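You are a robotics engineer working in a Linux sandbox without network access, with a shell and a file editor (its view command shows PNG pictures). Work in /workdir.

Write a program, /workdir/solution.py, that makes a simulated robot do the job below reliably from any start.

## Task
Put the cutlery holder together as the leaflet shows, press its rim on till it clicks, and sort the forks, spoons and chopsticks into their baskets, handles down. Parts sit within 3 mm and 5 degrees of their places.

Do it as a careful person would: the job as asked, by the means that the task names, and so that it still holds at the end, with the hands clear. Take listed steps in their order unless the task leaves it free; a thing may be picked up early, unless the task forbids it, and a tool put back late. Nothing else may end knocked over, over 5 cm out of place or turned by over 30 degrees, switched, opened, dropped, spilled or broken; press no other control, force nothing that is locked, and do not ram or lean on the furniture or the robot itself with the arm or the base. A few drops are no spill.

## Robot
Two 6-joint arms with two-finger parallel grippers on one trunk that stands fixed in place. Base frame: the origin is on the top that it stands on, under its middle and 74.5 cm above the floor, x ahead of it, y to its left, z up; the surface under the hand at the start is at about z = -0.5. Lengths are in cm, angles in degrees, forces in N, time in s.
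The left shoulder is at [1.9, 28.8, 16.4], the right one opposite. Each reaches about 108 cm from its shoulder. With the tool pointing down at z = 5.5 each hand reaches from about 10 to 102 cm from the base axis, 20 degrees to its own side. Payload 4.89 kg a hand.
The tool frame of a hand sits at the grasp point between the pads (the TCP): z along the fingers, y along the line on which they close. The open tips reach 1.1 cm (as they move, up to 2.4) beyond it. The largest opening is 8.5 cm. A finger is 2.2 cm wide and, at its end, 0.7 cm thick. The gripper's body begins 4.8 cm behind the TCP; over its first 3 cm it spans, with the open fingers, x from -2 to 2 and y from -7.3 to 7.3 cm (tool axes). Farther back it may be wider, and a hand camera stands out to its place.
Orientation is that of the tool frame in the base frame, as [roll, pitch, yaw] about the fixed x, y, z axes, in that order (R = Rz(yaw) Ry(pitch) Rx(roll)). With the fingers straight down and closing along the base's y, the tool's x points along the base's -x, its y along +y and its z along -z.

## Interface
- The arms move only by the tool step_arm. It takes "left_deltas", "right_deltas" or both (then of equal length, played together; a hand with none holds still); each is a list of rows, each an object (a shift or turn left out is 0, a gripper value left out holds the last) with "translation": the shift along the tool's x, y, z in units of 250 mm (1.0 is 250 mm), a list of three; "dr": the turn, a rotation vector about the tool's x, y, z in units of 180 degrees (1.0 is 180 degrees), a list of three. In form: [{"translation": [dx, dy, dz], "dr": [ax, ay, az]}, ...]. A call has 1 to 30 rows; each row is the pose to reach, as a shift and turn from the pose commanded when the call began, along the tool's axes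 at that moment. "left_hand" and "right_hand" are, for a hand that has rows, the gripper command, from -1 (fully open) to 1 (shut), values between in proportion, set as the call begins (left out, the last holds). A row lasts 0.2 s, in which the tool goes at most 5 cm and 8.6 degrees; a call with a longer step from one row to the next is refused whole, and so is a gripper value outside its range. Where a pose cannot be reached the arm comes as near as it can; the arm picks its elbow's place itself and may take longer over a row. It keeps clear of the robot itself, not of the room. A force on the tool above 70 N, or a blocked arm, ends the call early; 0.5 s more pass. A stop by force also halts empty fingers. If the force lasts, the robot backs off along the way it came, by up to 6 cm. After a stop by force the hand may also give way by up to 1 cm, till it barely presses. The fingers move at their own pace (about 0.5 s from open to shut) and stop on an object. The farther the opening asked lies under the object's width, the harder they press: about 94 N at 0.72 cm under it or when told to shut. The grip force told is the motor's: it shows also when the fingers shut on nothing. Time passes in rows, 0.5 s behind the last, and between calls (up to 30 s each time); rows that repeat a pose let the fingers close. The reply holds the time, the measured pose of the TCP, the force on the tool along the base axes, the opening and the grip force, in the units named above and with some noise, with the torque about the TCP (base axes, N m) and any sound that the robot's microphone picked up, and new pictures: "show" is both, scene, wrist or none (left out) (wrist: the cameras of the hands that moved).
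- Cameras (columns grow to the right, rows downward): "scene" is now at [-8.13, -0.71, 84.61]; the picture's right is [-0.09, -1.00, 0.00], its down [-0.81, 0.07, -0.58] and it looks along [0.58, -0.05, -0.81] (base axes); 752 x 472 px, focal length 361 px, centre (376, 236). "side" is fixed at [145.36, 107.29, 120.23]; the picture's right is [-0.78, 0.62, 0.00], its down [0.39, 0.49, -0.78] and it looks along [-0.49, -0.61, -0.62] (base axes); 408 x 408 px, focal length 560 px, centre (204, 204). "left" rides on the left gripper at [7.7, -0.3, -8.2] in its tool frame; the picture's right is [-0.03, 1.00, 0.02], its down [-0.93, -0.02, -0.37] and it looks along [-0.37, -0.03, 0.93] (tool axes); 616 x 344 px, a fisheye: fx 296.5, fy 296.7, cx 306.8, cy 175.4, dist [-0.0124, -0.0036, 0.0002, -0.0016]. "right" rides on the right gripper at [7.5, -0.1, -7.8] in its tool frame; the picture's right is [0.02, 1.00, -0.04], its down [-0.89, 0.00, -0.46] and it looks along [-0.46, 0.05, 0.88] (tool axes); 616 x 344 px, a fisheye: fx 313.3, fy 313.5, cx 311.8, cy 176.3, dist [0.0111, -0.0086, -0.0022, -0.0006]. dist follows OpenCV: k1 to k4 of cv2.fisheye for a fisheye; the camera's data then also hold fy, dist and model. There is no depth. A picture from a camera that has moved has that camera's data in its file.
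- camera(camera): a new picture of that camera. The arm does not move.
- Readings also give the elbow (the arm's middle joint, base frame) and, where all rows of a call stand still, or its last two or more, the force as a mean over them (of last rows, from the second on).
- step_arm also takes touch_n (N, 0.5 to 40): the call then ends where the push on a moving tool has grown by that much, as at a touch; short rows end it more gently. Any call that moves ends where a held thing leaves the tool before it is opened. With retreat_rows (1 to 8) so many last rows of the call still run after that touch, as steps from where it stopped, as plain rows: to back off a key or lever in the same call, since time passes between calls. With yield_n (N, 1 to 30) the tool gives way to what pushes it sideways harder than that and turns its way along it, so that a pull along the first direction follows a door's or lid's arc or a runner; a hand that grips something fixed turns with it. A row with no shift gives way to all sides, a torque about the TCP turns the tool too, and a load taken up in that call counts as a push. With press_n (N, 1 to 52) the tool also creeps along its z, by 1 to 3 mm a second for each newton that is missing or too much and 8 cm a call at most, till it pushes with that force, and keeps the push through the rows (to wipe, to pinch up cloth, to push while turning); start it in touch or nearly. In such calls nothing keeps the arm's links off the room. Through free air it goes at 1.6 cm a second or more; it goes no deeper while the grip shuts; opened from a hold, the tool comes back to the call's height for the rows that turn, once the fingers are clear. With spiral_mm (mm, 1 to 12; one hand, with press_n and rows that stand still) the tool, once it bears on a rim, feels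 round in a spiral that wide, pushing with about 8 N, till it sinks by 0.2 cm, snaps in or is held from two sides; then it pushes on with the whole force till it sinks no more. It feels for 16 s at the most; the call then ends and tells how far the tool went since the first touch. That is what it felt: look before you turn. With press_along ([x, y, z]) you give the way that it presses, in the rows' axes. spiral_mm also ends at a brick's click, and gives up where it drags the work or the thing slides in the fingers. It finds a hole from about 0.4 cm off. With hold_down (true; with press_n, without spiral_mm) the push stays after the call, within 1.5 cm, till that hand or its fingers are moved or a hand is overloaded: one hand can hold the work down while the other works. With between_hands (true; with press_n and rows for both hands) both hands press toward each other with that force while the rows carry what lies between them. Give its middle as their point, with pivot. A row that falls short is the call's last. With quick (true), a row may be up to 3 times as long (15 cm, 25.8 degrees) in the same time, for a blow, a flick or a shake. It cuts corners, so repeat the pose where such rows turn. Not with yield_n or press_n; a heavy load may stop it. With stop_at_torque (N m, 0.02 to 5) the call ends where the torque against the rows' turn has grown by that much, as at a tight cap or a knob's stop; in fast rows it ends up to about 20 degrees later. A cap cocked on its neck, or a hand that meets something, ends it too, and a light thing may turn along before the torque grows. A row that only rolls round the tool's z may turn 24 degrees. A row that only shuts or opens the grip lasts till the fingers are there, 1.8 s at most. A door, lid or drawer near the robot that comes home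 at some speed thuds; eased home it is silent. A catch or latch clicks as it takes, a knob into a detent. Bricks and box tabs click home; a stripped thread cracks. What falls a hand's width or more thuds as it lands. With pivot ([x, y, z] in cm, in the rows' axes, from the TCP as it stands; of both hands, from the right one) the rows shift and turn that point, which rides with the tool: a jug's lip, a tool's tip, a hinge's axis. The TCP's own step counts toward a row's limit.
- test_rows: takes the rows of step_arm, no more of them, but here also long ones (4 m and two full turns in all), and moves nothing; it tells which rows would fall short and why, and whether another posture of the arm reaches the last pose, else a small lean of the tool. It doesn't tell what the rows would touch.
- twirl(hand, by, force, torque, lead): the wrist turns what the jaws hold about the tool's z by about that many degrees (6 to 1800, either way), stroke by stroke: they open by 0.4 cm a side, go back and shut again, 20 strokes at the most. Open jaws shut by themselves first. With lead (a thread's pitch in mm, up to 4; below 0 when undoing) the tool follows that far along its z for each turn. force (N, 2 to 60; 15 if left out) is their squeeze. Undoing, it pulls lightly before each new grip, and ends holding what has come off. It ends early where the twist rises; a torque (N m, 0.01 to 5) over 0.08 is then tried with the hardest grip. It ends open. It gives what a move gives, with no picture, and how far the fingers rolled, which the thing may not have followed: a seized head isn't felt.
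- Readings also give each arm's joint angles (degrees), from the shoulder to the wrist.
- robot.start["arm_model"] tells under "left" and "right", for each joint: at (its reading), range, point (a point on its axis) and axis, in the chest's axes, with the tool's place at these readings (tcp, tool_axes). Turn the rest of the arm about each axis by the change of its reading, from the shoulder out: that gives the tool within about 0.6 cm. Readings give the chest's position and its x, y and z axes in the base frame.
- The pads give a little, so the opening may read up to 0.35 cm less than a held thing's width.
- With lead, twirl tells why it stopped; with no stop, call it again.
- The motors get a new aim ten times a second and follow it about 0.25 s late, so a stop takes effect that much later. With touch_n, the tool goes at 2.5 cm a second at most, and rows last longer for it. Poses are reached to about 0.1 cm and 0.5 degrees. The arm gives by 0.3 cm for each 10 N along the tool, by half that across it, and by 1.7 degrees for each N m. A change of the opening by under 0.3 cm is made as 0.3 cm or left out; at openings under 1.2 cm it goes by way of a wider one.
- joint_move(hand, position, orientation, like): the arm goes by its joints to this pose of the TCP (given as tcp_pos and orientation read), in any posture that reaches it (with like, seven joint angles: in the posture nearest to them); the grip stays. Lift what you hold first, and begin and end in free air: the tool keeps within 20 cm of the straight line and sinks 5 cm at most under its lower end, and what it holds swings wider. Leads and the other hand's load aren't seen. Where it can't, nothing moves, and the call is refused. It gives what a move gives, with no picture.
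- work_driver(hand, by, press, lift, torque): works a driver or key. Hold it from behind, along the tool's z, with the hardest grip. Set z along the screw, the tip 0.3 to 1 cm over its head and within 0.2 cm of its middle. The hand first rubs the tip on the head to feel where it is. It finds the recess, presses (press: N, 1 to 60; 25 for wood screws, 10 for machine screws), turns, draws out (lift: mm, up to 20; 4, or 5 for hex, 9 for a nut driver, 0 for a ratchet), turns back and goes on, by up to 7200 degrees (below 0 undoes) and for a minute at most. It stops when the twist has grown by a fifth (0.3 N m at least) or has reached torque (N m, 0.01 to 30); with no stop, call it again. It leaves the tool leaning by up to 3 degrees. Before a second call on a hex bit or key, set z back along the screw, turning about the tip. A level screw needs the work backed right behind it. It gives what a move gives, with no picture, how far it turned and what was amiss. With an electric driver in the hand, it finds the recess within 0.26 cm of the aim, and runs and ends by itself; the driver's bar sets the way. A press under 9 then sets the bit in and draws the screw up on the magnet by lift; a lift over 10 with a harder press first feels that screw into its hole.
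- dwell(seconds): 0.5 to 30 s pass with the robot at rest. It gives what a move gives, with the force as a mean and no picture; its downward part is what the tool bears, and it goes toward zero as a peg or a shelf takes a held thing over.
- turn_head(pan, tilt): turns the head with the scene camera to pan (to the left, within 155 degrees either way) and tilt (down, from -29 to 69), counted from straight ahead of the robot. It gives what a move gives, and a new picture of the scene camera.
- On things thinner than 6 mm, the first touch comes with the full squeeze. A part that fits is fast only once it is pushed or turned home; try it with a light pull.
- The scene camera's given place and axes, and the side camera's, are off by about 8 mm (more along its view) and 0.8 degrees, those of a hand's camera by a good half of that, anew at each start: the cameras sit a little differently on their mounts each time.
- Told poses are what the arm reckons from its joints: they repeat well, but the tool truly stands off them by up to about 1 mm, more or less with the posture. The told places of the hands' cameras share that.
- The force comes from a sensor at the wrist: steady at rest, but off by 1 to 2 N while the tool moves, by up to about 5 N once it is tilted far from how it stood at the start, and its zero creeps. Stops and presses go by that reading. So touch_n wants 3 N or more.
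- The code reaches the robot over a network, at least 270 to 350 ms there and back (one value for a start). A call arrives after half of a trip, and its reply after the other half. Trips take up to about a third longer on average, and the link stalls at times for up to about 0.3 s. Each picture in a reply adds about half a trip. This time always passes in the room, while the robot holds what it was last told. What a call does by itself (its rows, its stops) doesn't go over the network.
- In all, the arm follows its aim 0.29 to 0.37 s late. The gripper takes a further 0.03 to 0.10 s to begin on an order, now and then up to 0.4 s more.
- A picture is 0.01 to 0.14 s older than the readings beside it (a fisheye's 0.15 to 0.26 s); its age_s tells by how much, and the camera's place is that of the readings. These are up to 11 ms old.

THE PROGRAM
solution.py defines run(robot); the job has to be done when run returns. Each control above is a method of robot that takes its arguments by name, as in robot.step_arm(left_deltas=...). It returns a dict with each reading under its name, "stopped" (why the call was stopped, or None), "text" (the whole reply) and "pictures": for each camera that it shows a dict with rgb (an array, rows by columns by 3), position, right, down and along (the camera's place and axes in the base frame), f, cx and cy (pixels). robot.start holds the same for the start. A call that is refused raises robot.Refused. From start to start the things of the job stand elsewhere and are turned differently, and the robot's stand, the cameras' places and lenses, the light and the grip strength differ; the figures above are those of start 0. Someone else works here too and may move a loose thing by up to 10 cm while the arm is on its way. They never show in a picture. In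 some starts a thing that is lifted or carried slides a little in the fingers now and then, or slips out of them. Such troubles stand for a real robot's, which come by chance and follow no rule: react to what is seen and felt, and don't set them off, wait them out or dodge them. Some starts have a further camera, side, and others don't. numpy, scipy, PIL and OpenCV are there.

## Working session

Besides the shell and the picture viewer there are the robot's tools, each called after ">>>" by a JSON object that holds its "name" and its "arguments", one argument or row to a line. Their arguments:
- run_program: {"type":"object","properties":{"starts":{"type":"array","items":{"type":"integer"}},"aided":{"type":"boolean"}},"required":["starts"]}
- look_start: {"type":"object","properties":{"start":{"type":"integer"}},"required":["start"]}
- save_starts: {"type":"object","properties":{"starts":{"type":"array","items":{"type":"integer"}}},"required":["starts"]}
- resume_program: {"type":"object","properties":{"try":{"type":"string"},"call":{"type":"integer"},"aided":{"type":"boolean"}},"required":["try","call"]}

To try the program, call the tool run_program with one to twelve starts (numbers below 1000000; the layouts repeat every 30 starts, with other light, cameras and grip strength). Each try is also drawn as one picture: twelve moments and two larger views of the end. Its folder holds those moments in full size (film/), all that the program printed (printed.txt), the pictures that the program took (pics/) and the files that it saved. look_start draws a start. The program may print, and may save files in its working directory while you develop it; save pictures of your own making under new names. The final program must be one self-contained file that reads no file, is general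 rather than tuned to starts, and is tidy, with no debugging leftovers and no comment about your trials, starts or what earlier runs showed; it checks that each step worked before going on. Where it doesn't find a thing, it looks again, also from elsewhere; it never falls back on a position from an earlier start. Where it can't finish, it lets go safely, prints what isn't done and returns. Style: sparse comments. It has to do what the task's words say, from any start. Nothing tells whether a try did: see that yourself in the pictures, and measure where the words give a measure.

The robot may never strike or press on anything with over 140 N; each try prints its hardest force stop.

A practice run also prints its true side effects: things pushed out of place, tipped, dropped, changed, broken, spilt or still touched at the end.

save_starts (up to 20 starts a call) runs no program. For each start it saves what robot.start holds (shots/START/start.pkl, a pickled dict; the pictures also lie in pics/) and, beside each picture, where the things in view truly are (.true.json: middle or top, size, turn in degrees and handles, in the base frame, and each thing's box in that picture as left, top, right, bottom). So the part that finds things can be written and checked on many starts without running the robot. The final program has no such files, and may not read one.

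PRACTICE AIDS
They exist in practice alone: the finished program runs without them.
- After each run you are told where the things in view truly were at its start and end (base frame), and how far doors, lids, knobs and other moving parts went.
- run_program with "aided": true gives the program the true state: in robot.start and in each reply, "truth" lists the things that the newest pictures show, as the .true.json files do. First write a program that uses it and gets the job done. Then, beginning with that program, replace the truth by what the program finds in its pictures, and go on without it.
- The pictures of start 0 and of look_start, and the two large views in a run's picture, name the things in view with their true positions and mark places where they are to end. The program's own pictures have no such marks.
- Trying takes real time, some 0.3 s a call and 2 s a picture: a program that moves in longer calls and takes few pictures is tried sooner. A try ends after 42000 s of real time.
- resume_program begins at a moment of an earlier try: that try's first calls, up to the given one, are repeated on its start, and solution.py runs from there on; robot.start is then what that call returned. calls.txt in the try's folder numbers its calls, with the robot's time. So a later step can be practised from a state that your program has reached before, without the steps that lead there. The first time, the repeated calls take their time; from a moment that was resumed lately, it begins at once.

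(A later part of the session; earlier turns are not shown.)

```bash
cd /workdir && cat src/30_things.py src/25_search.py
```

```text
# ---------------------------------------------------------------- things

MAT = 0.8
TRAY_FLOOR, TRAY_WALL = 0.6, 1.5
SLEEVE_HEIGHT, BASKET_HEIGHT, TAB_HEIGHT, RIM_HEIGHT = 8.4, 8.3, 10.4, 1.3
HOLDER_HEIGHT, SLOT_FLOOR = 9.7, 0.4
PITCH = 7.72
WINDOW = (2.875, 3.45)
SLOT_X, SLOT_Y = 1.45, 1.8
SEATS = [shift(0, y, TRAY_FLOOR) for y in (-PITCH, 0, PITCH)]
RIM_SEAT = shift(z=HOLDER_HEIGHT - RIM_HEIGHT)
SLOTS = [(x, y) for x in (-SLOT_X, SLOT_X) for y in (-SLOT_Y, SLOT_Y)]
BASKET_CORE = Box((-2.6, -3.2, 0.5), (2.6, 3.2, BASKET_HEIGHT - 0.1))
HUES = 1.5 * np.eye(3) - 0.5


def not_wood(rgb):
    return -((rgb[..., 0] - rgb[..., 2]) / rgb.sum(-1)).clip(-0.08, 0.3) * 4


def saturation(rgb):
    return (np.ptp(rgb, axis=-1) / (rgb.max(-1) + 10) / 0.45).clip(0, 1)


SHEET = shift(z=0.3) @ turn(y=-30)
SHEET_HALF, SHEET_HEIGHT = 21.0, 29.7


def sheet_edges(step):
    up, slant = (0, 0, 1), SHEET[:3, 2]
    low, high = (apply(SHEET, [[0, -SHEET_HALF, h], [0, SHEET_HALF, h]]) for h in (0, SHEET_HEIGHT))
    return (edge(*low, up, -slant, 3) + edge(*high, up, slant, 3)
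            + edge(low[0], high[0], up, (0, -1, 0), step) + edge(low[1], high[1], up, (0, 1, 0), step))


LEAFLET = Shape(sheet_edges(2), pale_on_dark,
                [Box((-0.4, -SHEET_HALF, 0), (0, SHEET_HALF, SHEET_HEIGHT), SHEET), 
                 Box((0, -14, 0), (2, 14, 22), shift(-18.5) @ turn(y=9))])
LEAFLET_FOOT = Box((-19.5, -SHEET_HALF, 0), (0, SHEET_HALF, 3))
LEAFLET_FROM_ABOVE = Shape(sheet_edges(6) + frame_edges(9.75, SHEET_HALF, 0.3, at=(-9.75, 0)), any_step, [],
                           hiding=[Box((-0.4, 0.5 - SHEET_HALF, 0.5), (-0.2, SHEET_HALF - 0.5, SHEET_HEIGHT - 0.5), SHEET)])


def rim_edges():
    pieces = frame_edges(3.81, 12.1, RIM_HEIGHT, trim=1) + frame_edges(3.81, 12.1, 0, -1, trim=1)
    for y in (-PITCH, 0, PITCH):
        pieces += frame_edges(*WINDOW, RIM_HEIGHT, 1, -1, (0, y), 0.5) + frame_edges(*WINDOW, 0.8, -1, -1, (0, y), 0.5)
    return pieces


def sleeve_edges():
    pieces = frame_edges(3.27, 11.63, SLEEVE_HEIGHT, trim=0.5)
    for y in (-PITCH / 2, PITCH / 2):
        pieces += edge((-2.8, y, SLEEVE_HEIGHT - 0.3), (2.8, y, SLEEVE_HEIGHT - 0.3), (0, 0, 1), (0, 1, 0))
    return pieces


def basket_shape(funnel):
    pieces = frame_edges(3, 3.6, BASKET_HEIGHT) + post_edges(3, 3.6, 0.5, BASKET_HEIGHT) + frame_edges(2.9, 3.5, 0.15, -1, trim=0.4)
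    pieces += frame_edges(0.2, 2.15, TAB_HEIGHT, trim=0.05) + post_edges(0.2, 2.15, BASKET_HEIGHT, TAB_HEIGHT)
    for slot in SLOTS:
        pieces += frame_edges(*funnel, BASKET_HEIGHT, 1, -1, slot)
    tab = Box((-0.2, -2.15, BASKET_HEIGHT), (0.2, 2.15, TAB_HEIGHT))
    return Shape(pieces, any_step, [Box((-3, -3.6, 0), (3, 3.6, BASKET_HEIGHT)), tab], hiding=[tab, BASKET_CORE])


def ladder(outer, window):
    """The footprint of a frame with three windows."""
    return lambda x, y: (abs(x) < outer[0]) & (abs(y) < outer[1]) & (
        (abs(x) > window[0]) | (np.minimum(abs(y), abs(abs(y) - PITCH)) > window[1]))


def standing_out(feature, size, most):
    """The feature as far as it stands out from its surroundings in thin strokes."""
    return lambda rgb: cv2.morphologyEx(feature(rgb), cv2.MORPH_TOPHAT, np.ones((size, size))).clip(0, most) / most


def sleeve_stencil(level, yaws):
    return Stencil(ladder((3.55, 11.9), (3.0, 3.55)), level + SLEEVE_HEIGHT, standing_out(steeliness, 5, 0.4), yaws)


class Thing:
    def __init__(self, name, shape, pose, kind=None, placed=False):
        self.name, self.shape, self.pose, self.kind, self.placed = name, shape, pose, kind, placed

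    @property
    def place(self):
        return self.pose[:3, 3]

    @property
    def middle(self):
        return apply(self.pose, self.shape.points()).mean(0)

    def on_either_face(self, fit):
        """Tries a way of fitting with each face up, and keeps the face that fits clearly better."""
        fits = {self.shape: fit(self.shape)}
        if fits[self.shape][1] < 0.8:
            fits.update({face: fit(face) for face in self.kind.faces if face is not self.shape})
        self.shape = max(fits, key=lambda face: max(fits[face][1], 0.45) + 0.06 * (face is self.shape))
        return fits[self.shape]


class Kind:
    """A sort of loose thing, and how to find it."""
    slack, head_start, convincing = LEVEL, 0.0, 0.56
    second_thoughts = [shift(x, y) for x in (-0.6, 0, 0.6) for y in (-0.6, 0, 0.6)]

    def __init__(self, name, shape, stencil, count=1):
        self.name, self.shape, self.stencil, self.count = name, shape, stencil, count
        self.faces, self.seated_shape = [shape], shape.on_any_ground()

    def variants(self, guess):
        return [guess]

    def fit(self, shape, views, pose, reaches=(8, 5, 3, 2)):
        return refine(shape, views, pose, self.slack, reaches)

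    def refit(self, shape, views, pose):
        """The best fit near a pose that is about right."""
        fits = [self.fit(shape, views, pose, reaches) for reaches in ((4, 3, 2), (8, 5, 3, 2), (14, 9, 5, 3, 2))]
        if best_fit(fits)[1] < 0.75:
            fits += [self.fit(shape, views, pose @ change, (6, 4, 3, 2)) for change in self.second_thoughts]
        return best_fit(fits, self.head_start)

    def sits_at(self, views, pose):
        slack = (0.1, 0.1, 0.05, 0.2, 0.2, 0.5)
        score = max(refine(self.seated_shape, views, pose, slack, reaches)[1] for reaches in ((3, 2), (5, 3, 2)))
        note('sits', self.name, '%.2f' % score)
        return score > 0.57

    def find(self, views, centre, half):
        """Things that may be of this kind, with their scores."""
        for guess, score in self.stencil.guesses(views, centre, half, 2 * self.count + 6):
            if score > 0.03:
                near = nearest_views(views, self.shape, guess)
                pose, score = best_fit(self.fit(self.shape, near, T) for T in self.variants(guess))
                thing = Thing(self.name, self.shape, pose, self)
                if 0.4 < score < 0.65:
                    thing.pose, score = thing.on_either_face(lambda face: self.refit(face, near, pose))
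                yield thing, score


class Frame(Kind):
    """The sleeve or the rim. It rests level, unless it has fallen partly onto something."""

    def fit(self, shape, views, pose, reaches=(8, 5, 3, 2)):
        fits = [super().fit(shape, views, pose, reaches)]
        for lift in (0.3, 1.2) if fits[0][1] < 0.65 else ():
            aslant, score = refine(shape, views, pose @ shift(z=lift), (3, 3, 1, 6, 12, 10), (10, 6, 4, 3, 2))
            if abs(apply(aslant - pose, shape.points())[:, 2]).max() > 0.6:
                fits.append((aslant, score - 0.1))
        return best_fit(fits, 0.1)


class Basket(Kind):
    slack, convincing = (3, 3, 0.7, 15, 15, 20), 0.52

    def __init__(self, name, channel, funnel):
        def top(x, y):
            return (abs(x) < 3) & (abs(y) < 3.6) & ((abs(abs(x) - SLOT_X) > funnel[0]) | (abs(abs(y) - SLOT_Y) > funnel[1]))

        def colour(rgb):
            return (rgb @ self.hue / (cv2.dilate(rgb[..., channel], np.ones((9, 9))) + 10)).clip(0) * 3

        super().__init__(name, basket_shape(funnel), Stencil(top, BASKET_HEIGHT - 0.3, colour, range(-90, 90, 10)))
        self.channel, self.hue = channel, HUES[channel]
        self.blob = Stencil(lambda x, y: np.hypot(x, y) < 4.5, 3.5, colour, [0], 3, 0.4)
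        self.seated_shape.edges = self.shape.edges[(abs(self.shape.edges[:, 0, :2]) < (2.9, 3.5)).all(1)]

    def variants(self, guess):
        leans = ((0, 0), (9, 0), (-9, 0), (0, 9), (0, -9))
        return [guess @ twist([0, 0, BASKET_HEIGHT, x, y, 0]) @ flat(0, 0, -BASKET_HEIGHT, yaw) for yaw in (0, 90) for x, y in leans]

    def fit(self, shape, views, pose, reaches=(8, 5, 3, 2)):
        pose, score = refine(shape, views, pose, self.slack if tilt_of(pose) < 45 else (1.5, 1.5, 3, 12, 12, 3), reaches)
        return pose, score * self.has_colour(views, pose)

    def refit(self, shape, views, pose):
        fits = [super().refit(shape, views, pose)]
        if tilt_of(pose) > 45:
            fits.append(super().refit(shape, views, pose @ shift(z=BASKET_HEIGHT) @ turn(x=180)))
        return max(fits, key=lambda fit: (hits_of(shape, views, fit[0])[0] - 0.4).sum())

    def find(self, views, centre, half):
        """One that does not stand anywhere may lie on its side."""
        found = list(super().find(views, centre, half))
        for guess, _ in self.blob.guesses(views, centre, half, 3) if best_fit(found)[1] < 0.65 else []:
            near = nearest_views(views, self.shape, guess)
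            lying = [guess @ flat(0, 0, height, yaw) @ turn(y=90) @ flat(0, 0, -BASKET_HEIGHT / 2, roll)
                     for height, roll in ((3, 0), (3.6, 90)) for yaw in range(0, 360, 20)]
            pose, score = self.refit(self.shape, near, best_fit(self.fit(self.shape, near, T, (14, 9, 5, 3, 2)) for T in lying)[0])
            if score > 0.6:
                found.append((Thing(self.name, self.shape, pose, self), score))
        return found

    def tint(self, rgb):
        return tone(rgb) @ self.hue

    def has_colour(self, views, pose):
        spots = apply(pose, BASKET_CORE.grid(0.6))
        spots = spots[np.argsort(spots[:, 2])[-120:]]
        rgb = np.concatenate([np.zeros((1, 3))] + [view.sample(view.project(spots))[view.sees(spots)] for view in views])
        tints = np.percentile(tone(rgb) @ HUES, 60, axis=0)
        return tints.argmax() == self.channel and tints.max() > 0.15

    def sits_at(self, views, pose):
        return super().sits_at(views, pose) and self.has_colour(views, pose)

    def is_filled(self, view, pose, slot):
        """Whether something that is not of the basket's colour rises from this slot."""
        image, channels = cv2.GaussianBlur(view.rgb, (0, 0), 0.8), [self.channel, int(self.channel == 0)]
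        top, mouth = (view.sample(view.project(apply(pose @ shift(z=BASKET_HEIGHT), points)), image)[..., channels].T
                      for points in (level_grid(2.5, 3, 0.5), level_grid(0.4, 0.7, 0.1) + (*slot, 0.7)))
        foreign = (mouth[1] - mouth[0] * np.median(top[1] / (top[0] + 1))) / (mouth[0] + 0.1 * np.percentile(top[0], 75) + 3)
        note('filled', '%.2f' % np.percentile(foreign, 92))
        return np.percentile(foreign, 92) > 0.12


class Stage(Kind):
    """The holder as far as it is built: the baskets in it and its uppermost frame."""
    head_start = 0.06
    second_thoughts = [shift(x, y) for x in (-0.9, 0, 0.9) for y in (-0.9, 0, 0.9)]

    def __init__(self, baskets, frames=(), stencil=None):
        members = [*frames, *((basket.seated_shape, seat) for basket, seat in zip(baskets, SEATS))]
        super().__init__("holder", Assembly(members), stencil)


class Holder(Stage):
    """All parts together. The two edges of a bar of the rim look alike, so the colours beside them count too."""
    convincing = 0.6

    def __init__(self, baskets, rim):
        def windows(x, y):
            return (abs(x) < WINDOW[0]) & (np.minimum(abs(y), abs(abs(y) - PITCH)) < WINDOW[1])

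        super().__init__(baskets, [(rim.seated_shape, RIM_SEAT)], Stencil(windows, HOLDER_HEIGHT - 0.3, saturation, range(-24, 25)))
        sills = np.array([frame_edges(*WINDOW, HOLDER_HEIGHT, 1, -1, seat[:2, 3], 0.4) for seat in SEATS])
        middle, inward = sills[:, :, :2].mean(2), sills[:, :, 3]
        self.probes = np.array([middle - 0.35 * inward, middle + 0.35 * inward, middle + 0.35 * inward - (0, 0, 0.8)])
        self.baskets, self.sides = baskets, inward @ (1, 2, 0)

    def fit(self, shape, views, pose, reaches=(5, 3, 2)):
        pose, score = super().fit(shape, views, pose, reaches)
        probes, hits, seen = apply(pose, self.probes), np.zeros(self.sides.shape), np.zeros(self.sides.shape)
        for view in views:
            rgb = view.sample(view.project(probes))
            bar, *inside = np.stack([basket.tint(rgb[:, k]) for k, basket in enumerate(self.baskets)], 1)
            shown = view.sees(probes).all(0)
            hits += shown * ((np.maximum(*inside) - bar - 0.1) / 0.15).clip(0, 1)
            seen += shown
        framing = min((hits[self.sides == k].sum() + 1) / (seen[self.sides == k].sum() + 2) for k in np.unique(self.sides))
        return pose, np.sqrt(score * framing)


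class Piece(Kind):
    slack = (3, 3, 0.3, 0, 2, 15)
    second_thoughts = [flat(x, 0, z, yaw) for x in (-0.6, 0, 0.6) for z in (-MAT, 0, MAT) for yaw in (0, 180)]

    def __init__(self, name, shape, feature, level, turn_range):
        def outline(x, y):
            return abs(y) < np.interp(x, shape.spine[:, 0], shape.half, 0, 0)

        super().__init__(name, shape, Stencil(outline, level, feature, turn_range, 0.7), 4)
        if not shape.square:
            self.faces.append(shape.turned_over())
        x, y = (0.3, 0.3) if shape.square else (0.5, 1.2)
        self.seated_shape = Shape([], None, [Box((-x, -y, 0), (x, y, SLOT_FLOOR + np.ptp(shape.spine[:, 0])))])

    def variants(self, guess):
        return [guess @ flat(x, 0, 0, yaw) for x in (-2, -1, 0, 1, 2) for yaw in (0, 180)]


TRAY = Kind("tray", Shape(frame_edges(4.1, 12.4, TRAY_WALL, trim=1) + frame_edges(4.06, 12.4, 0, -1, trim=1), black_on_wood,
                          [Box((-4.1, -12.4, 0), (4.1, 12.4, TRAY_WALL))], outline=True),
            Stencil(lambda x, y: (abs(x) < 4.2) & (abs(y) < 12.4), 1.2, not_wood, range(-24, 25, 2), 1.1, 0.4))
RIM = Frame("rim", Shape(rim_edges(), black_on_wood, [Box((-3.81, -12.1, 0), (3.81, 12.1, RIM_HEIGHT))], outline=True),
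            Stencil(ladder((3.85, 12.15), (2.85, 3.4)), 1.0, not_wood, range(-90, 90, 3)))
SLEEVE = Frame("sleeve", Shape(sleeve_edges(), bright_line, [Box((-3.4, -11.7, 0), (3.4, 11.7, SLEEVE_HEIGHT))]),
               sleeve_stencil(0, range(-90, 90, 2)))
GREEN_BASKET = Basket("green basket", 1, (0.88, 0.88))
BLUE_BASKET = Basket("blue basket", 2, (0.97, 1.24))
RED_BASKET = Basket("red basket", 0, (0.97, 1.24))
CHOPSTICK = Piece("chopstick", Rod([(-10.5, 0.33, 1.05, 0), (10.5, 0.17, 1.05, 0)], None, red_on_plain),
                  standing_out(redness, 7, 0.5), 1.05, range(-90, 90, 2))
SPOON = Piece("spoon", Rod([(-7.87, 0.4, 0.33, 0), (-7.4, 0.62, 0.3, 0), (-6.2, 0.67, 0.38, 0), (-3, 0.56, 0.73, 0),
                            (0, 0.4, 1.12, 0), (2.2, 0.43, 1.09, 0), (3, 1.05, 1.05, 0.4), (4, 1.55, 1.1, 0.85),
                            (5.1, 1.7, 1.12, 1), (6.2, 1.55, 1.17, 0.85), (7.2, 1.02, 1.2, 0.45), (7.83, 0.35, 1.2, 0)],
                           0.1, pale_on_dark), standing_out(paleness, 17, 0.7), 0.9, range(-180, 180, 4))
FORK = Piece("fork", Rod([(-8.25, 0.4, 0.33, 0), (-7.7, 0.64, 0.3, 0), (-6.5, 0.67, 0.37, 0), (-3, 0.56, 0.75, 0),
                          (0, 0.41, 1.11, 0), (1.8, 0.41, 0.91, 0), (3, 1.02, 0.52, 0), (4.2, 1.28, 0.33, 0),
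                          (6, 1.2, 0.37, 0), (8.19, 1.02, 1.15, 0)],
                         0.1, pale_on_dark), standing_out(paleness, 17, 0.7), 0.6, range(-180, 180, 4))
BASKETS, PIECES = (GREEN_BASKET, BLUE_BASKET, RED_BASKET), (CHOPSTICK, SPOON, FORK)
KINDS = (SLEEVE, *BASKETS, RIM, *PIECES)
LOOKALIKES = {SPOON: FORK, FORK: SPOON}
BASKET_ROW = Stage(BASKETS)
STAGES = {kind: Stage(BASKETS[:count], [(SLEEVE.shape, SEATS[1])], sleeve_stencil(TRAY_FLOOR, range(-24, 25, 2)))
          for count, kind in enumerate((SLEEVE, *BASKETS))}
STAGES[RIM] = Holder(BASKETS, RIM)


def level_grid(half_x, half_y, cell):
    x, y = (np.arange(-round(half / cell), round(half / cell) + 1) * cell for half in (half_x, half_y))
    return np.stack(np.broadcast_arrays(x[:, None], y[None], 0.0), -1)


class Stencil:
    """Seeks a footprint in pictures as seen from straight above, at the footprint's level."""

    def __init__(self, footprint, level, feature, yaws, halo=0.8, cell=0.25):
        self.level, self.feature, self.yaws, self.cell = level, feature, yaws, cell
        x, y, _ = level_grid(16, 16, 0.1).transpose(2, 0, 1)
        inside = footprint(x, y)
        around = (cv2.distanceTransform(np.uint8(~inside), cv2.DIST_L2, 5) < halo * 10) & ~inside
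        self.radius = np.hypot(x, y)[around].max()
        sector = np.round(np.arctan2(y / y[around].max(), x / x[around].max()) * 2 / np.pi) % 4
        parts = [(inside, around)] + [(inside & (sector == k), around & (sector == k)) for k in range(4)]
        self.whole, *self.parts = [cv2.GaussianBlur(np.float32(a / a.sum() - b / b.sum()), (0, 0), 4 * cell) * (10 * cell) ** 2
                                   for a, b in parts]

    def guesses(self, views, centre, half, count):
        """The likeliest poses round a point of the surface, each with its score."""
        points = level_grid(half[0] + self.radius + 1, half[1] + self.radius + 1, self.cell) + centre + [0, 0, self.level]
        plan, cover = np.zeros((2, *points.shape[:2]), np.float32)
        for view in views:
            seen = cv2.resize(np.float32(view.sees(points[::3, ::3])), plan.shape[::-1]) > 0.9
            weight = seen * (40 / np.linalg.norm(points - view.eye, axis=-1)) ** 6
            rgb = view.sample(view.project(points), cv2.GaussianBlur(view.rgb, (0, 0), 0.6)).clip(0) + 4
            plan += weight * self.feature(rgb)
            cover += weight
        plan /= cover + 1e-9
        grid = level_grid(self.radius, self.radius, self.cell)

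        def turned(kernel, yaw):
            return cv2.remap(kernel, np.float32(apply(turn(z=-yaw), grid)[..., 1::-1] * 10 + 160), None, cv2.INTER_LINEAR)

        best, best_yaw = np.full(plan.shape, -9, np.float32), np.zeros(plan.shape)
        for yaw in self.yaws:
            score = cv2.filter2D(plan, -1, turned(self.whole, yaw))
            best_yaw[score > best] = yaw
            best = np.maximum(best, score)
        peaks = (best == cv2.dilate(best, np.ones((7, 7)))) & (abs(points - centre)[..., :2] <= half).all(-1)
        found, r = [], len(grid) // 2
        for i, j in np.argwhere(peaks)[np.argsort(-best[peaks])[:60]]:
            scores = [(plan[i - r:i + r + 1, j - r:j + r + 1] * turned(part, best_yaw[i, j])).sum() for part in self.parts]
            found.append((flat(*points[i, j, :2], centre[2], best_yaw[i, j]), (best[i, j] + min(scores)) / 2))
        return sorted(found, key=lambda guess: -guess[1])[:count]
```

```bash
cd /workdir && cat > /tmp/a.py <<'E'
import pickle,glob,numpy as np,cv2
img=np.full((900,1800,3),255,np.uint8)
S=38
def px(panel,s,w): return (int(450+900*panel+S*s),int(450-S*w))
for panel,name in enumerate(('upper arm','forearm')):
    c=13.8 if panel==0 else 0
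    for r in (4,5,6,7,8,9): cv2.circle(img,px(panel,0,0),int(S*r),(220,220,220),1)
    con=[]
    for f in sorted(glob.glob('v/hull_*.pkl')):
        lf,rec=pickle.load(open(f,'rb'))
        for nm,n,h,Q,l0,l1,earlier in rec:
            if nm!=name: continue
            if l0 and l0[0]==name: con.append((f,n,h,Q,l0,l1,earlier)); continue
            if earlier or l1: continue
            Q=Q[(Q[:,0]>3)&(Q[:,0]<40)]
            for q in Q: cv2.circle(img,px(panel,q[1]-c,q[2]),1,(0,160,0),-1)
    for f,n,h,Q,l0,l1,earlier in con:
        d=np.hypot(Q[:,1]-c,Q[:,2]); q=Q[d.argmin()]
        print(name,f[7:-4],n,h,l0,l1,earlier,np.round(q-[0,c,0],1),'%.1f'%d.min())
        for q in Q: cv2.circle(img,px(panel,q[1]-c,q[2]),2,(0,0,255) if not earlier else (255,0,255),-1)
cv2.imwrite('v/a.png',img)
E
./py /tmp/a.py
```

```text
upper arm 020_start129 153 right ('upper arm', 17) None True [ 9.7  9.  -2.7] 9.4
upper arm 021_start140 611 left ('upper arm', 14) ('upper arm', 17) False [31.4 -3.9  5.2] 6.5
upper arm 021_start140 612 left ('upper arm', 17) ('upper arm', 17) True [31.5 -3.9  5.2] 6.5
upper arm 021_start140 613 left ('upper arm', 17) ('upper arm', 9) True [31.4 -3.9  5.3] 6.6
upper arm 021_start140 614 left ('upper arm', 9) None True [29.7 -4.9  5.9] 7.6
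upper arm 024_start170 679 left ('upper arm', 13) ('upper arm', 11) False [31.7 -3.8  5.4] 6.6
upper arm 024_start170 681 left ('upper arm', 12) ('upper arm', 12) True [31.7 -3.8  5.4] 6.6
upper arm 024_start170 682 left ('upper arm', 12) ('upper arm', 16) True [31.7 -3.8  5.4] 6.6
upper arm 024_start170 683 left ('upper arm', 16) None True [29.9 -4.8  6. ] 7.7
upper arm 024_start176 494 right ('upper arm', 37) ('upper arm', 36) False [17.8 -0.7  5.8] 5.9
upper arm 024_start176 500 right ('upper arm', 34) None True [17.7 -0.7  6.1] 6.1
upper arm 024_start176 502 right ('upper arm', 22) None True [16.  -1.4 10.4] 10.5
upper arm 024_start176 523 right ('upper arm', 22) ('upper arm', 22) True [19.2 -1.4  5.9] 6.1
upper arm 024_start176 529 right ('upper arm', 25) None True [19.2 -1.4  5.8] 5.9
upper arm 024_start176 531 right ('upper arm', 25) None True [17.7 -3.2  9.8] 10.3
upper arm 024_start176 599 right ('upper arm', 19) ('upper arm', 18) True [23.3 -2.3  5.8] 6.2
upper arm 024_start176 600 right ('upper arm', 18) ('upper arm', 22) True [23.3 -2.3  5.8] 6.2
upper arm 024_start176 601 right ('upper arm', 22) None True [22.8 -2.7  6.6] 7.1
```

View /workdir/v/a.png

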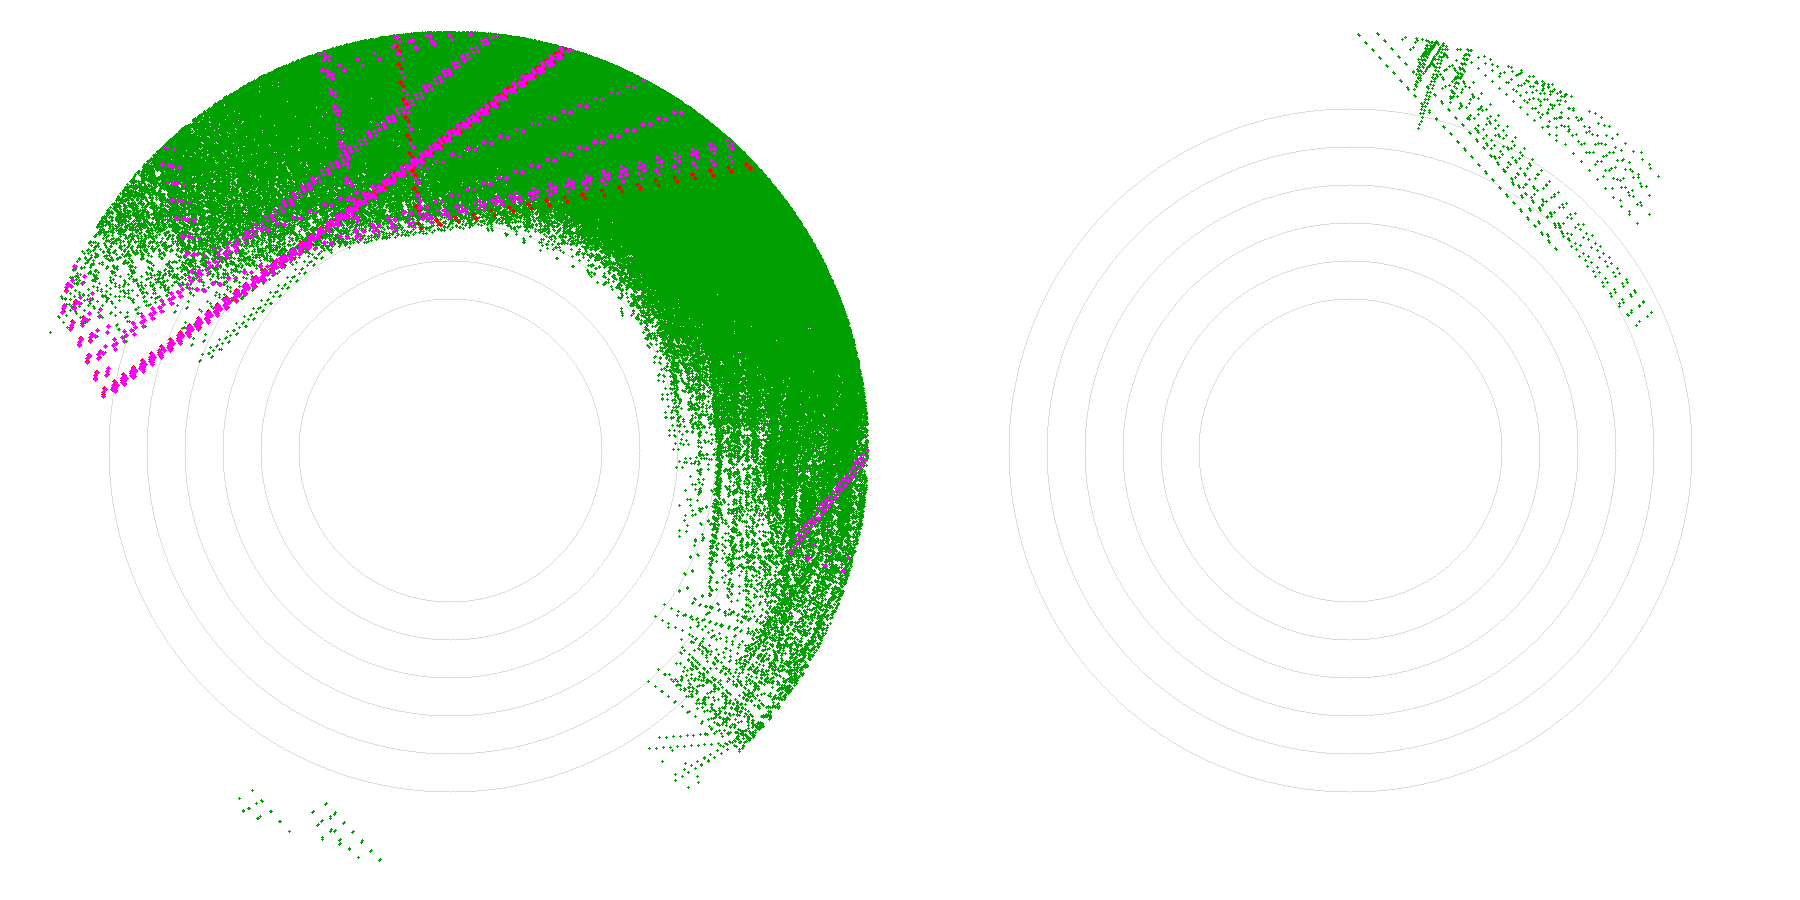

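```bash
cd /workdir && cat > /tmp/a.py <<'E'
import pickle,glob,numpy as np,cv2
img=np.full((1000,2000,3),255,np.uint8)
S=21
bins=[(-5,5),(5,11),(11,16),(16,20),(20,25),(25,30),(30,35),(35,48)]
def px(panel,s,w): return (int(250+500*(panel%4)+S*s),int(250+500*(panel//4)-S*w))
name='upper arm';c=13.8
best={}
for panel,(a,b) in enumerate(bins):
    for r in (4,5,6,7,8,9): cv2.circle(img,px(panel,0,0),int(S*r),(200,200,200),1)
    cv2.putText(img,'u %d-%d'%(a,b),px(panel,-2,0),0,0.6,(0,0,0))
con=[]
for f in sorted(glob.glob('v/hull_*.pkl')):
    lf,rec=pickle.load(open(f,'rb'))
    for nm,n,h,Q,l0,l1,earlier in rec:
        if nm!=name: continue
        if l0 and l1 and l0[0]==name: con.append(Q); continue
        if earlier or l1 or l0: continue
        for panel,(a,b) in enumerate(bins):
            R=Q[(Q[:,0]>a)&(Q[:,0]<=b)]
            for q in R: cv2.circle(img,px(panel,q[1]-c,q[2]),0,(0,160,0),-1)
            R=R[(R[:,1]-c<1)&(R[:,2]>0)]
            if len(R):
                d=np.hypot(R[:,1]-c,R[:,2])
                if d.min()<6.7 and d.min()<best.get((panel,f),(9,))[0]: best[panel,f]=(d.min(),n,h,np.round(R[d.argmin()]-[0,c,0],1))
for Q in con:
    for panel,(a,b) in enumerate(bins):
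        for q in Q[(Q[:,0]>a)&(Q[:,0]<=b)]: cv2.circle(img,px(panel,q[1]-c,q[2]),2,(0,0,255),-1)
for k,v in sorted(best.items()): print(k,'%.1f'%v[0],*v[1:])
cv2.imwrite('v/a.png',img)
E
./py /tmp/a.py
```

```text
(1, 'v/hull_020_start123.pkl') 6.5 45 left [10.6 -1.   6.4]
(1, 'v/hull_020_start127.pkl') 6.3 292 left [10.6  0.6  6.2]
(1, 'v/hull_020_start129.pkl') 5.9 46 right [10.  -1.8  5.7]
(1, 'v/hull_021_start136.pkl') 6.3 269 right [8.9 0.4 6.3]
(1, 'v/hull_021_start139.pkl') 5.9 45 left [10.  -0.8  5.9]
(1, 'v/hull_022_start149.pkl') 5.9 48 right [10.1 -0.8  5.8]
(1, 'v/hull_022_start153.pkl') 6.5 48 left [10.6 -1.1  6.4]
(1, 'v/hull_022_start154.pkl') 6.5 558 left [10.3  0.6  6.5]
(1, 'v/hull_023_start159.pkl') 6.0 48 right [ 9.9 -1.8  5.7]
(1, 'v/hull_023_start166.pkl') 6.4 316 right [10.5 -1.   6.3]
(1, 'v/hull_024_start169.pkl') 5.8 47 left [10.  -0.8  5.7]
(1, 'v/hull_024_start179.pkl') 6.0 48 right [10.1 -0.7  5.9]
(1, 'v/hull_024_start189.pkl') 5.9 48 right [10.  -1.5  5.7]
(2, 'v/hull_019_start31.pkl') 6.5 314 right [14.  -0.4  6.5]
(2, 'v/hull_020_start121.pkl') 6.4 356 right [13.8 -0.1  6.4]
(2, 'v/hull_020_start122.pkl') 5.9 449 right [12.2  1.   5.8]
(2, 'v/hull_020_start123.pkl') 6.7 62 left [13.7 -2.2  6.3]
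(2, 'v/hull_020_start124.pkl') 6.3 375 right [14.7  0.6  6.2]
(2, 'v/hull_020_start127.pkl') 6.6 342 left [11.2  0.5  6.6]
(2, 'v/hull_020_start129.pkl') 6.5 56 right [11.3 -2.5  6. ]
(2, 'v/hull_021_start136.pkl') 6.0 490 left [15.8  0.6  6. ]
(2, 'v/hull_021_start138.pkl') 6.5 249 left [14.   0.7  6.5]
(2, 'v/hull_021_start140.pkl') 6.5 277 left [15.  -2.7  5.9]
(2, 'v/hull_021_start141.pkl') 6.7 285 left [14.7 -2.5  6.2]
(2, 'v/hull_022_start151.pkl') 6.7 423 right [14.  -0.3  6.7]
(2, 'v/hull_022_start152.pkl') 6.4 92 right [11.5  0.6  6.3]
(2, 'v/hull_022_start153.pkl') 6.6 66 left [13.6 -2.2  6.2]
(2, 'v/hull_022_start154.pkl') 6.2 858 left [11.7 -0.4  6.2]
(2, 'v/hull_023_start157.pkl') 6.1 344 left [16.  -2.4  5.6]
(2, 'v/hull_023_start159.pkl') 6.4 58 right [11.4 -2.6  5.9]
(2, 'v/hull_023_start160.pkl') 6.6 442 left [15.7 -1.6  6.4]
(2, 'v/hull_023_start163.pkl') 6.3 527 left [15.5  0.7  6.2]
(2, 'v/hull_023_start166.pkl') 6.4 515 left [15.8  0.5  6.4]
(2, 'v/hull_023_start168.pkl') 6.1 920 left [13.2  0.6  6.1]
(2, 'v/hull_024_start170.pkl') 6.5 302 left [15.  -2.5  6. ]
(2, 'v/hull_024_start171.pkl') 6.5 327 left [14.7 -2.3  6.1]
(2, 'v/hull_024_start175.pkl') 6.5 649 left [15.3  0.6  6.4]
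(3, 'v/hull_020_start120.pkl') 6.5 199 right [19.5 -1.   6.4]
(3, 'v/hull_020_start122.pkl') 6.4 213 right [16.8 -0.8  6.4]
(3, 'v/hull_020_start127.pkl') 6.0 275 left [16.6 -1.4  5.9]
(3, 'v/hull_021_start136.pkl') 6.1 490 left [16.2  0.5  6.1]
(3, 'v/hull_021_start137.pkl') 6.2 568 right [17.4 -2.8  5.5]
(3, 'v/hull_021_start138.pkl') 6.1 320 left [16.9  0.9  6. ]
(3, 'v/hull_021_start144.pkl') 6.0 533 left [18.3  0.2  6. ]
(3, 'v/hull_022_start145.pkl') 6.5 535 left [20.  -2.4  6. ]
(3, 'v/hull_022_start148.pkl') 5.9 340 left [19.7 -0.3  5.9]
(3, 'v/hull_022_start151.pkl') 6.2 847 left [17.9 -1.1  6.1]
(3, 'v/hull_022_start152.pkl') 6.3 288 right [16.8 -0.8  6.2]
(3, 'v/hull_023_start157.pkl') 5.8 315 left [16.9 -1.7  5.6]
(3, 'v/hull_023_start158.pkl') 6.0 299 left [18.5 -1.4  5.9]
(3, 'v/hull_023_start163.pkl') 6.5 530 left [19.  -0.1  6.5]
(3, 'v/hull_023_start166.pkl') 5.9 515 left [16.   0.6  5.9]
(3, 'v/hull_023_start168.pkl') 6.0 473 left [18.4 -0.1  6. ]
(3, 'v/hull_024_start172.pkl') 6.5 555 left [16.9  0.   6.5]
(3, 'v/hull_024_start173.pkl') 6.2 304 left [17.9 -0.3  6.2]
(3, 'v/hull_024_start174.pkl') 6.1 525 left [18.3  0.3  6.1]
(3, 'v/hull_024_start175.pkl') 5.7 480 left [19.3 -1.   5.7]
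(3, 'v/hull_024_start176.pkl') 6.5 318 right [17.  -0.   6.5]
(3, 'v/hull_024_start178.pkl') 6.4 355 left [19.   0.6  6.4]
(3, 'v/hull_024_start179.pkl') 6.5 536 left [16.1 -1.1  6.4]
(4, 'v/hull_020_start120.pkl') 6.7 199 right [20.   0.4  6.7]
(4, 'v/hull_020_start131.pkl') 6.1 335 right [20.7 -0.4  6.1]
(4, 'v/hull_021_start133.pkl') 6.0 262 left [21.2 -0.5  5.9]
(4, 'v/hull_021_start135.pkl') 6.6 590 left [25.  -6.   2.7]
(4, 'v/hull_021_start138.pkl') 5.7 296 left [23.  -0.6  5.7]
(4, 'v/hull_021_start144.pkl') 6.5 308 left [20.4 -1.7  6.3]
(4, 'v/hull_022_start145.pkl') 6.3 535 left [20.2 -0.9  6.2]
(4, 'v/hull_022_start148.pkl') 6.0 340 left [20.  -0.5  6. ]
(4, 'v/hull_023_start163.pkl') 5.9 283 left [21.5 -0.8  5.9]
(4, 'v/hull_023_start168.pkl') 5.8 318 left [22.  -0.7  5.7]
(4, 'v/hull_024_start174.pkl') 6.0 366 left [20.9 -1.4  5.9]
(4, 'v/hull_024_start175.pkl') 6.5 491 left [20.2 -0.8  6.4]
(4, 'v/hull_024_start176.pkl') 6.3 315 right [22.7 -2.1  5.9]
(4, 'v/hull_024_start178.pkl') 6.6 308 left [20.  -0.5  6.6]
(4, 'v/hull_024_start189.pkl') 6.5 343 right [23.5 -4.2  4.9]
(5, 'v/hull_021_start135.pkl') 6.0 590 left [28.5 -4.   4.5]
(5, 'v/hull_021_start139.pkl') 5.8 279 right [29.9 -1.6  5.6]
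(5, 'v/hull_021_start140.pkl') 6.5 455 right [26.4 -4.4  4.8]
(5, 'v/hull_022_start148.pkl') 6.3 409 right [25.1 -0.6  6.3]
(5, 'v/hull_023_start165.pkl') 6.5 430 right [27.1 -3.8  5.2]
(5, 'v/hull_024_start169.pkl') 6.1 382 right [29.9 -1.6  5.8]
(5, 'v/hull_024_start178.pkl') 5.9 370 right [25.1 -0.5  5.8]
(5, 'v/hull_024_start179.pkl') 6.6 333 right [25.2 -4.4  5. ]
(5, 'v/hull_024_start189.pkl') 6.7 343 right [25.2 -2.8  6.1]
(6, 'v/hull_021_start135.pkl') 6.1 591 left [30.1 -3.2  5.3]
(6, 'v/hull_021_start139.pkl') 5.9 279 right [30.2 -1.4  5.8]
(6, 'v/hull_024_start169.pkl') 6.2 382 right [30.2 -1.3  6. ]
```

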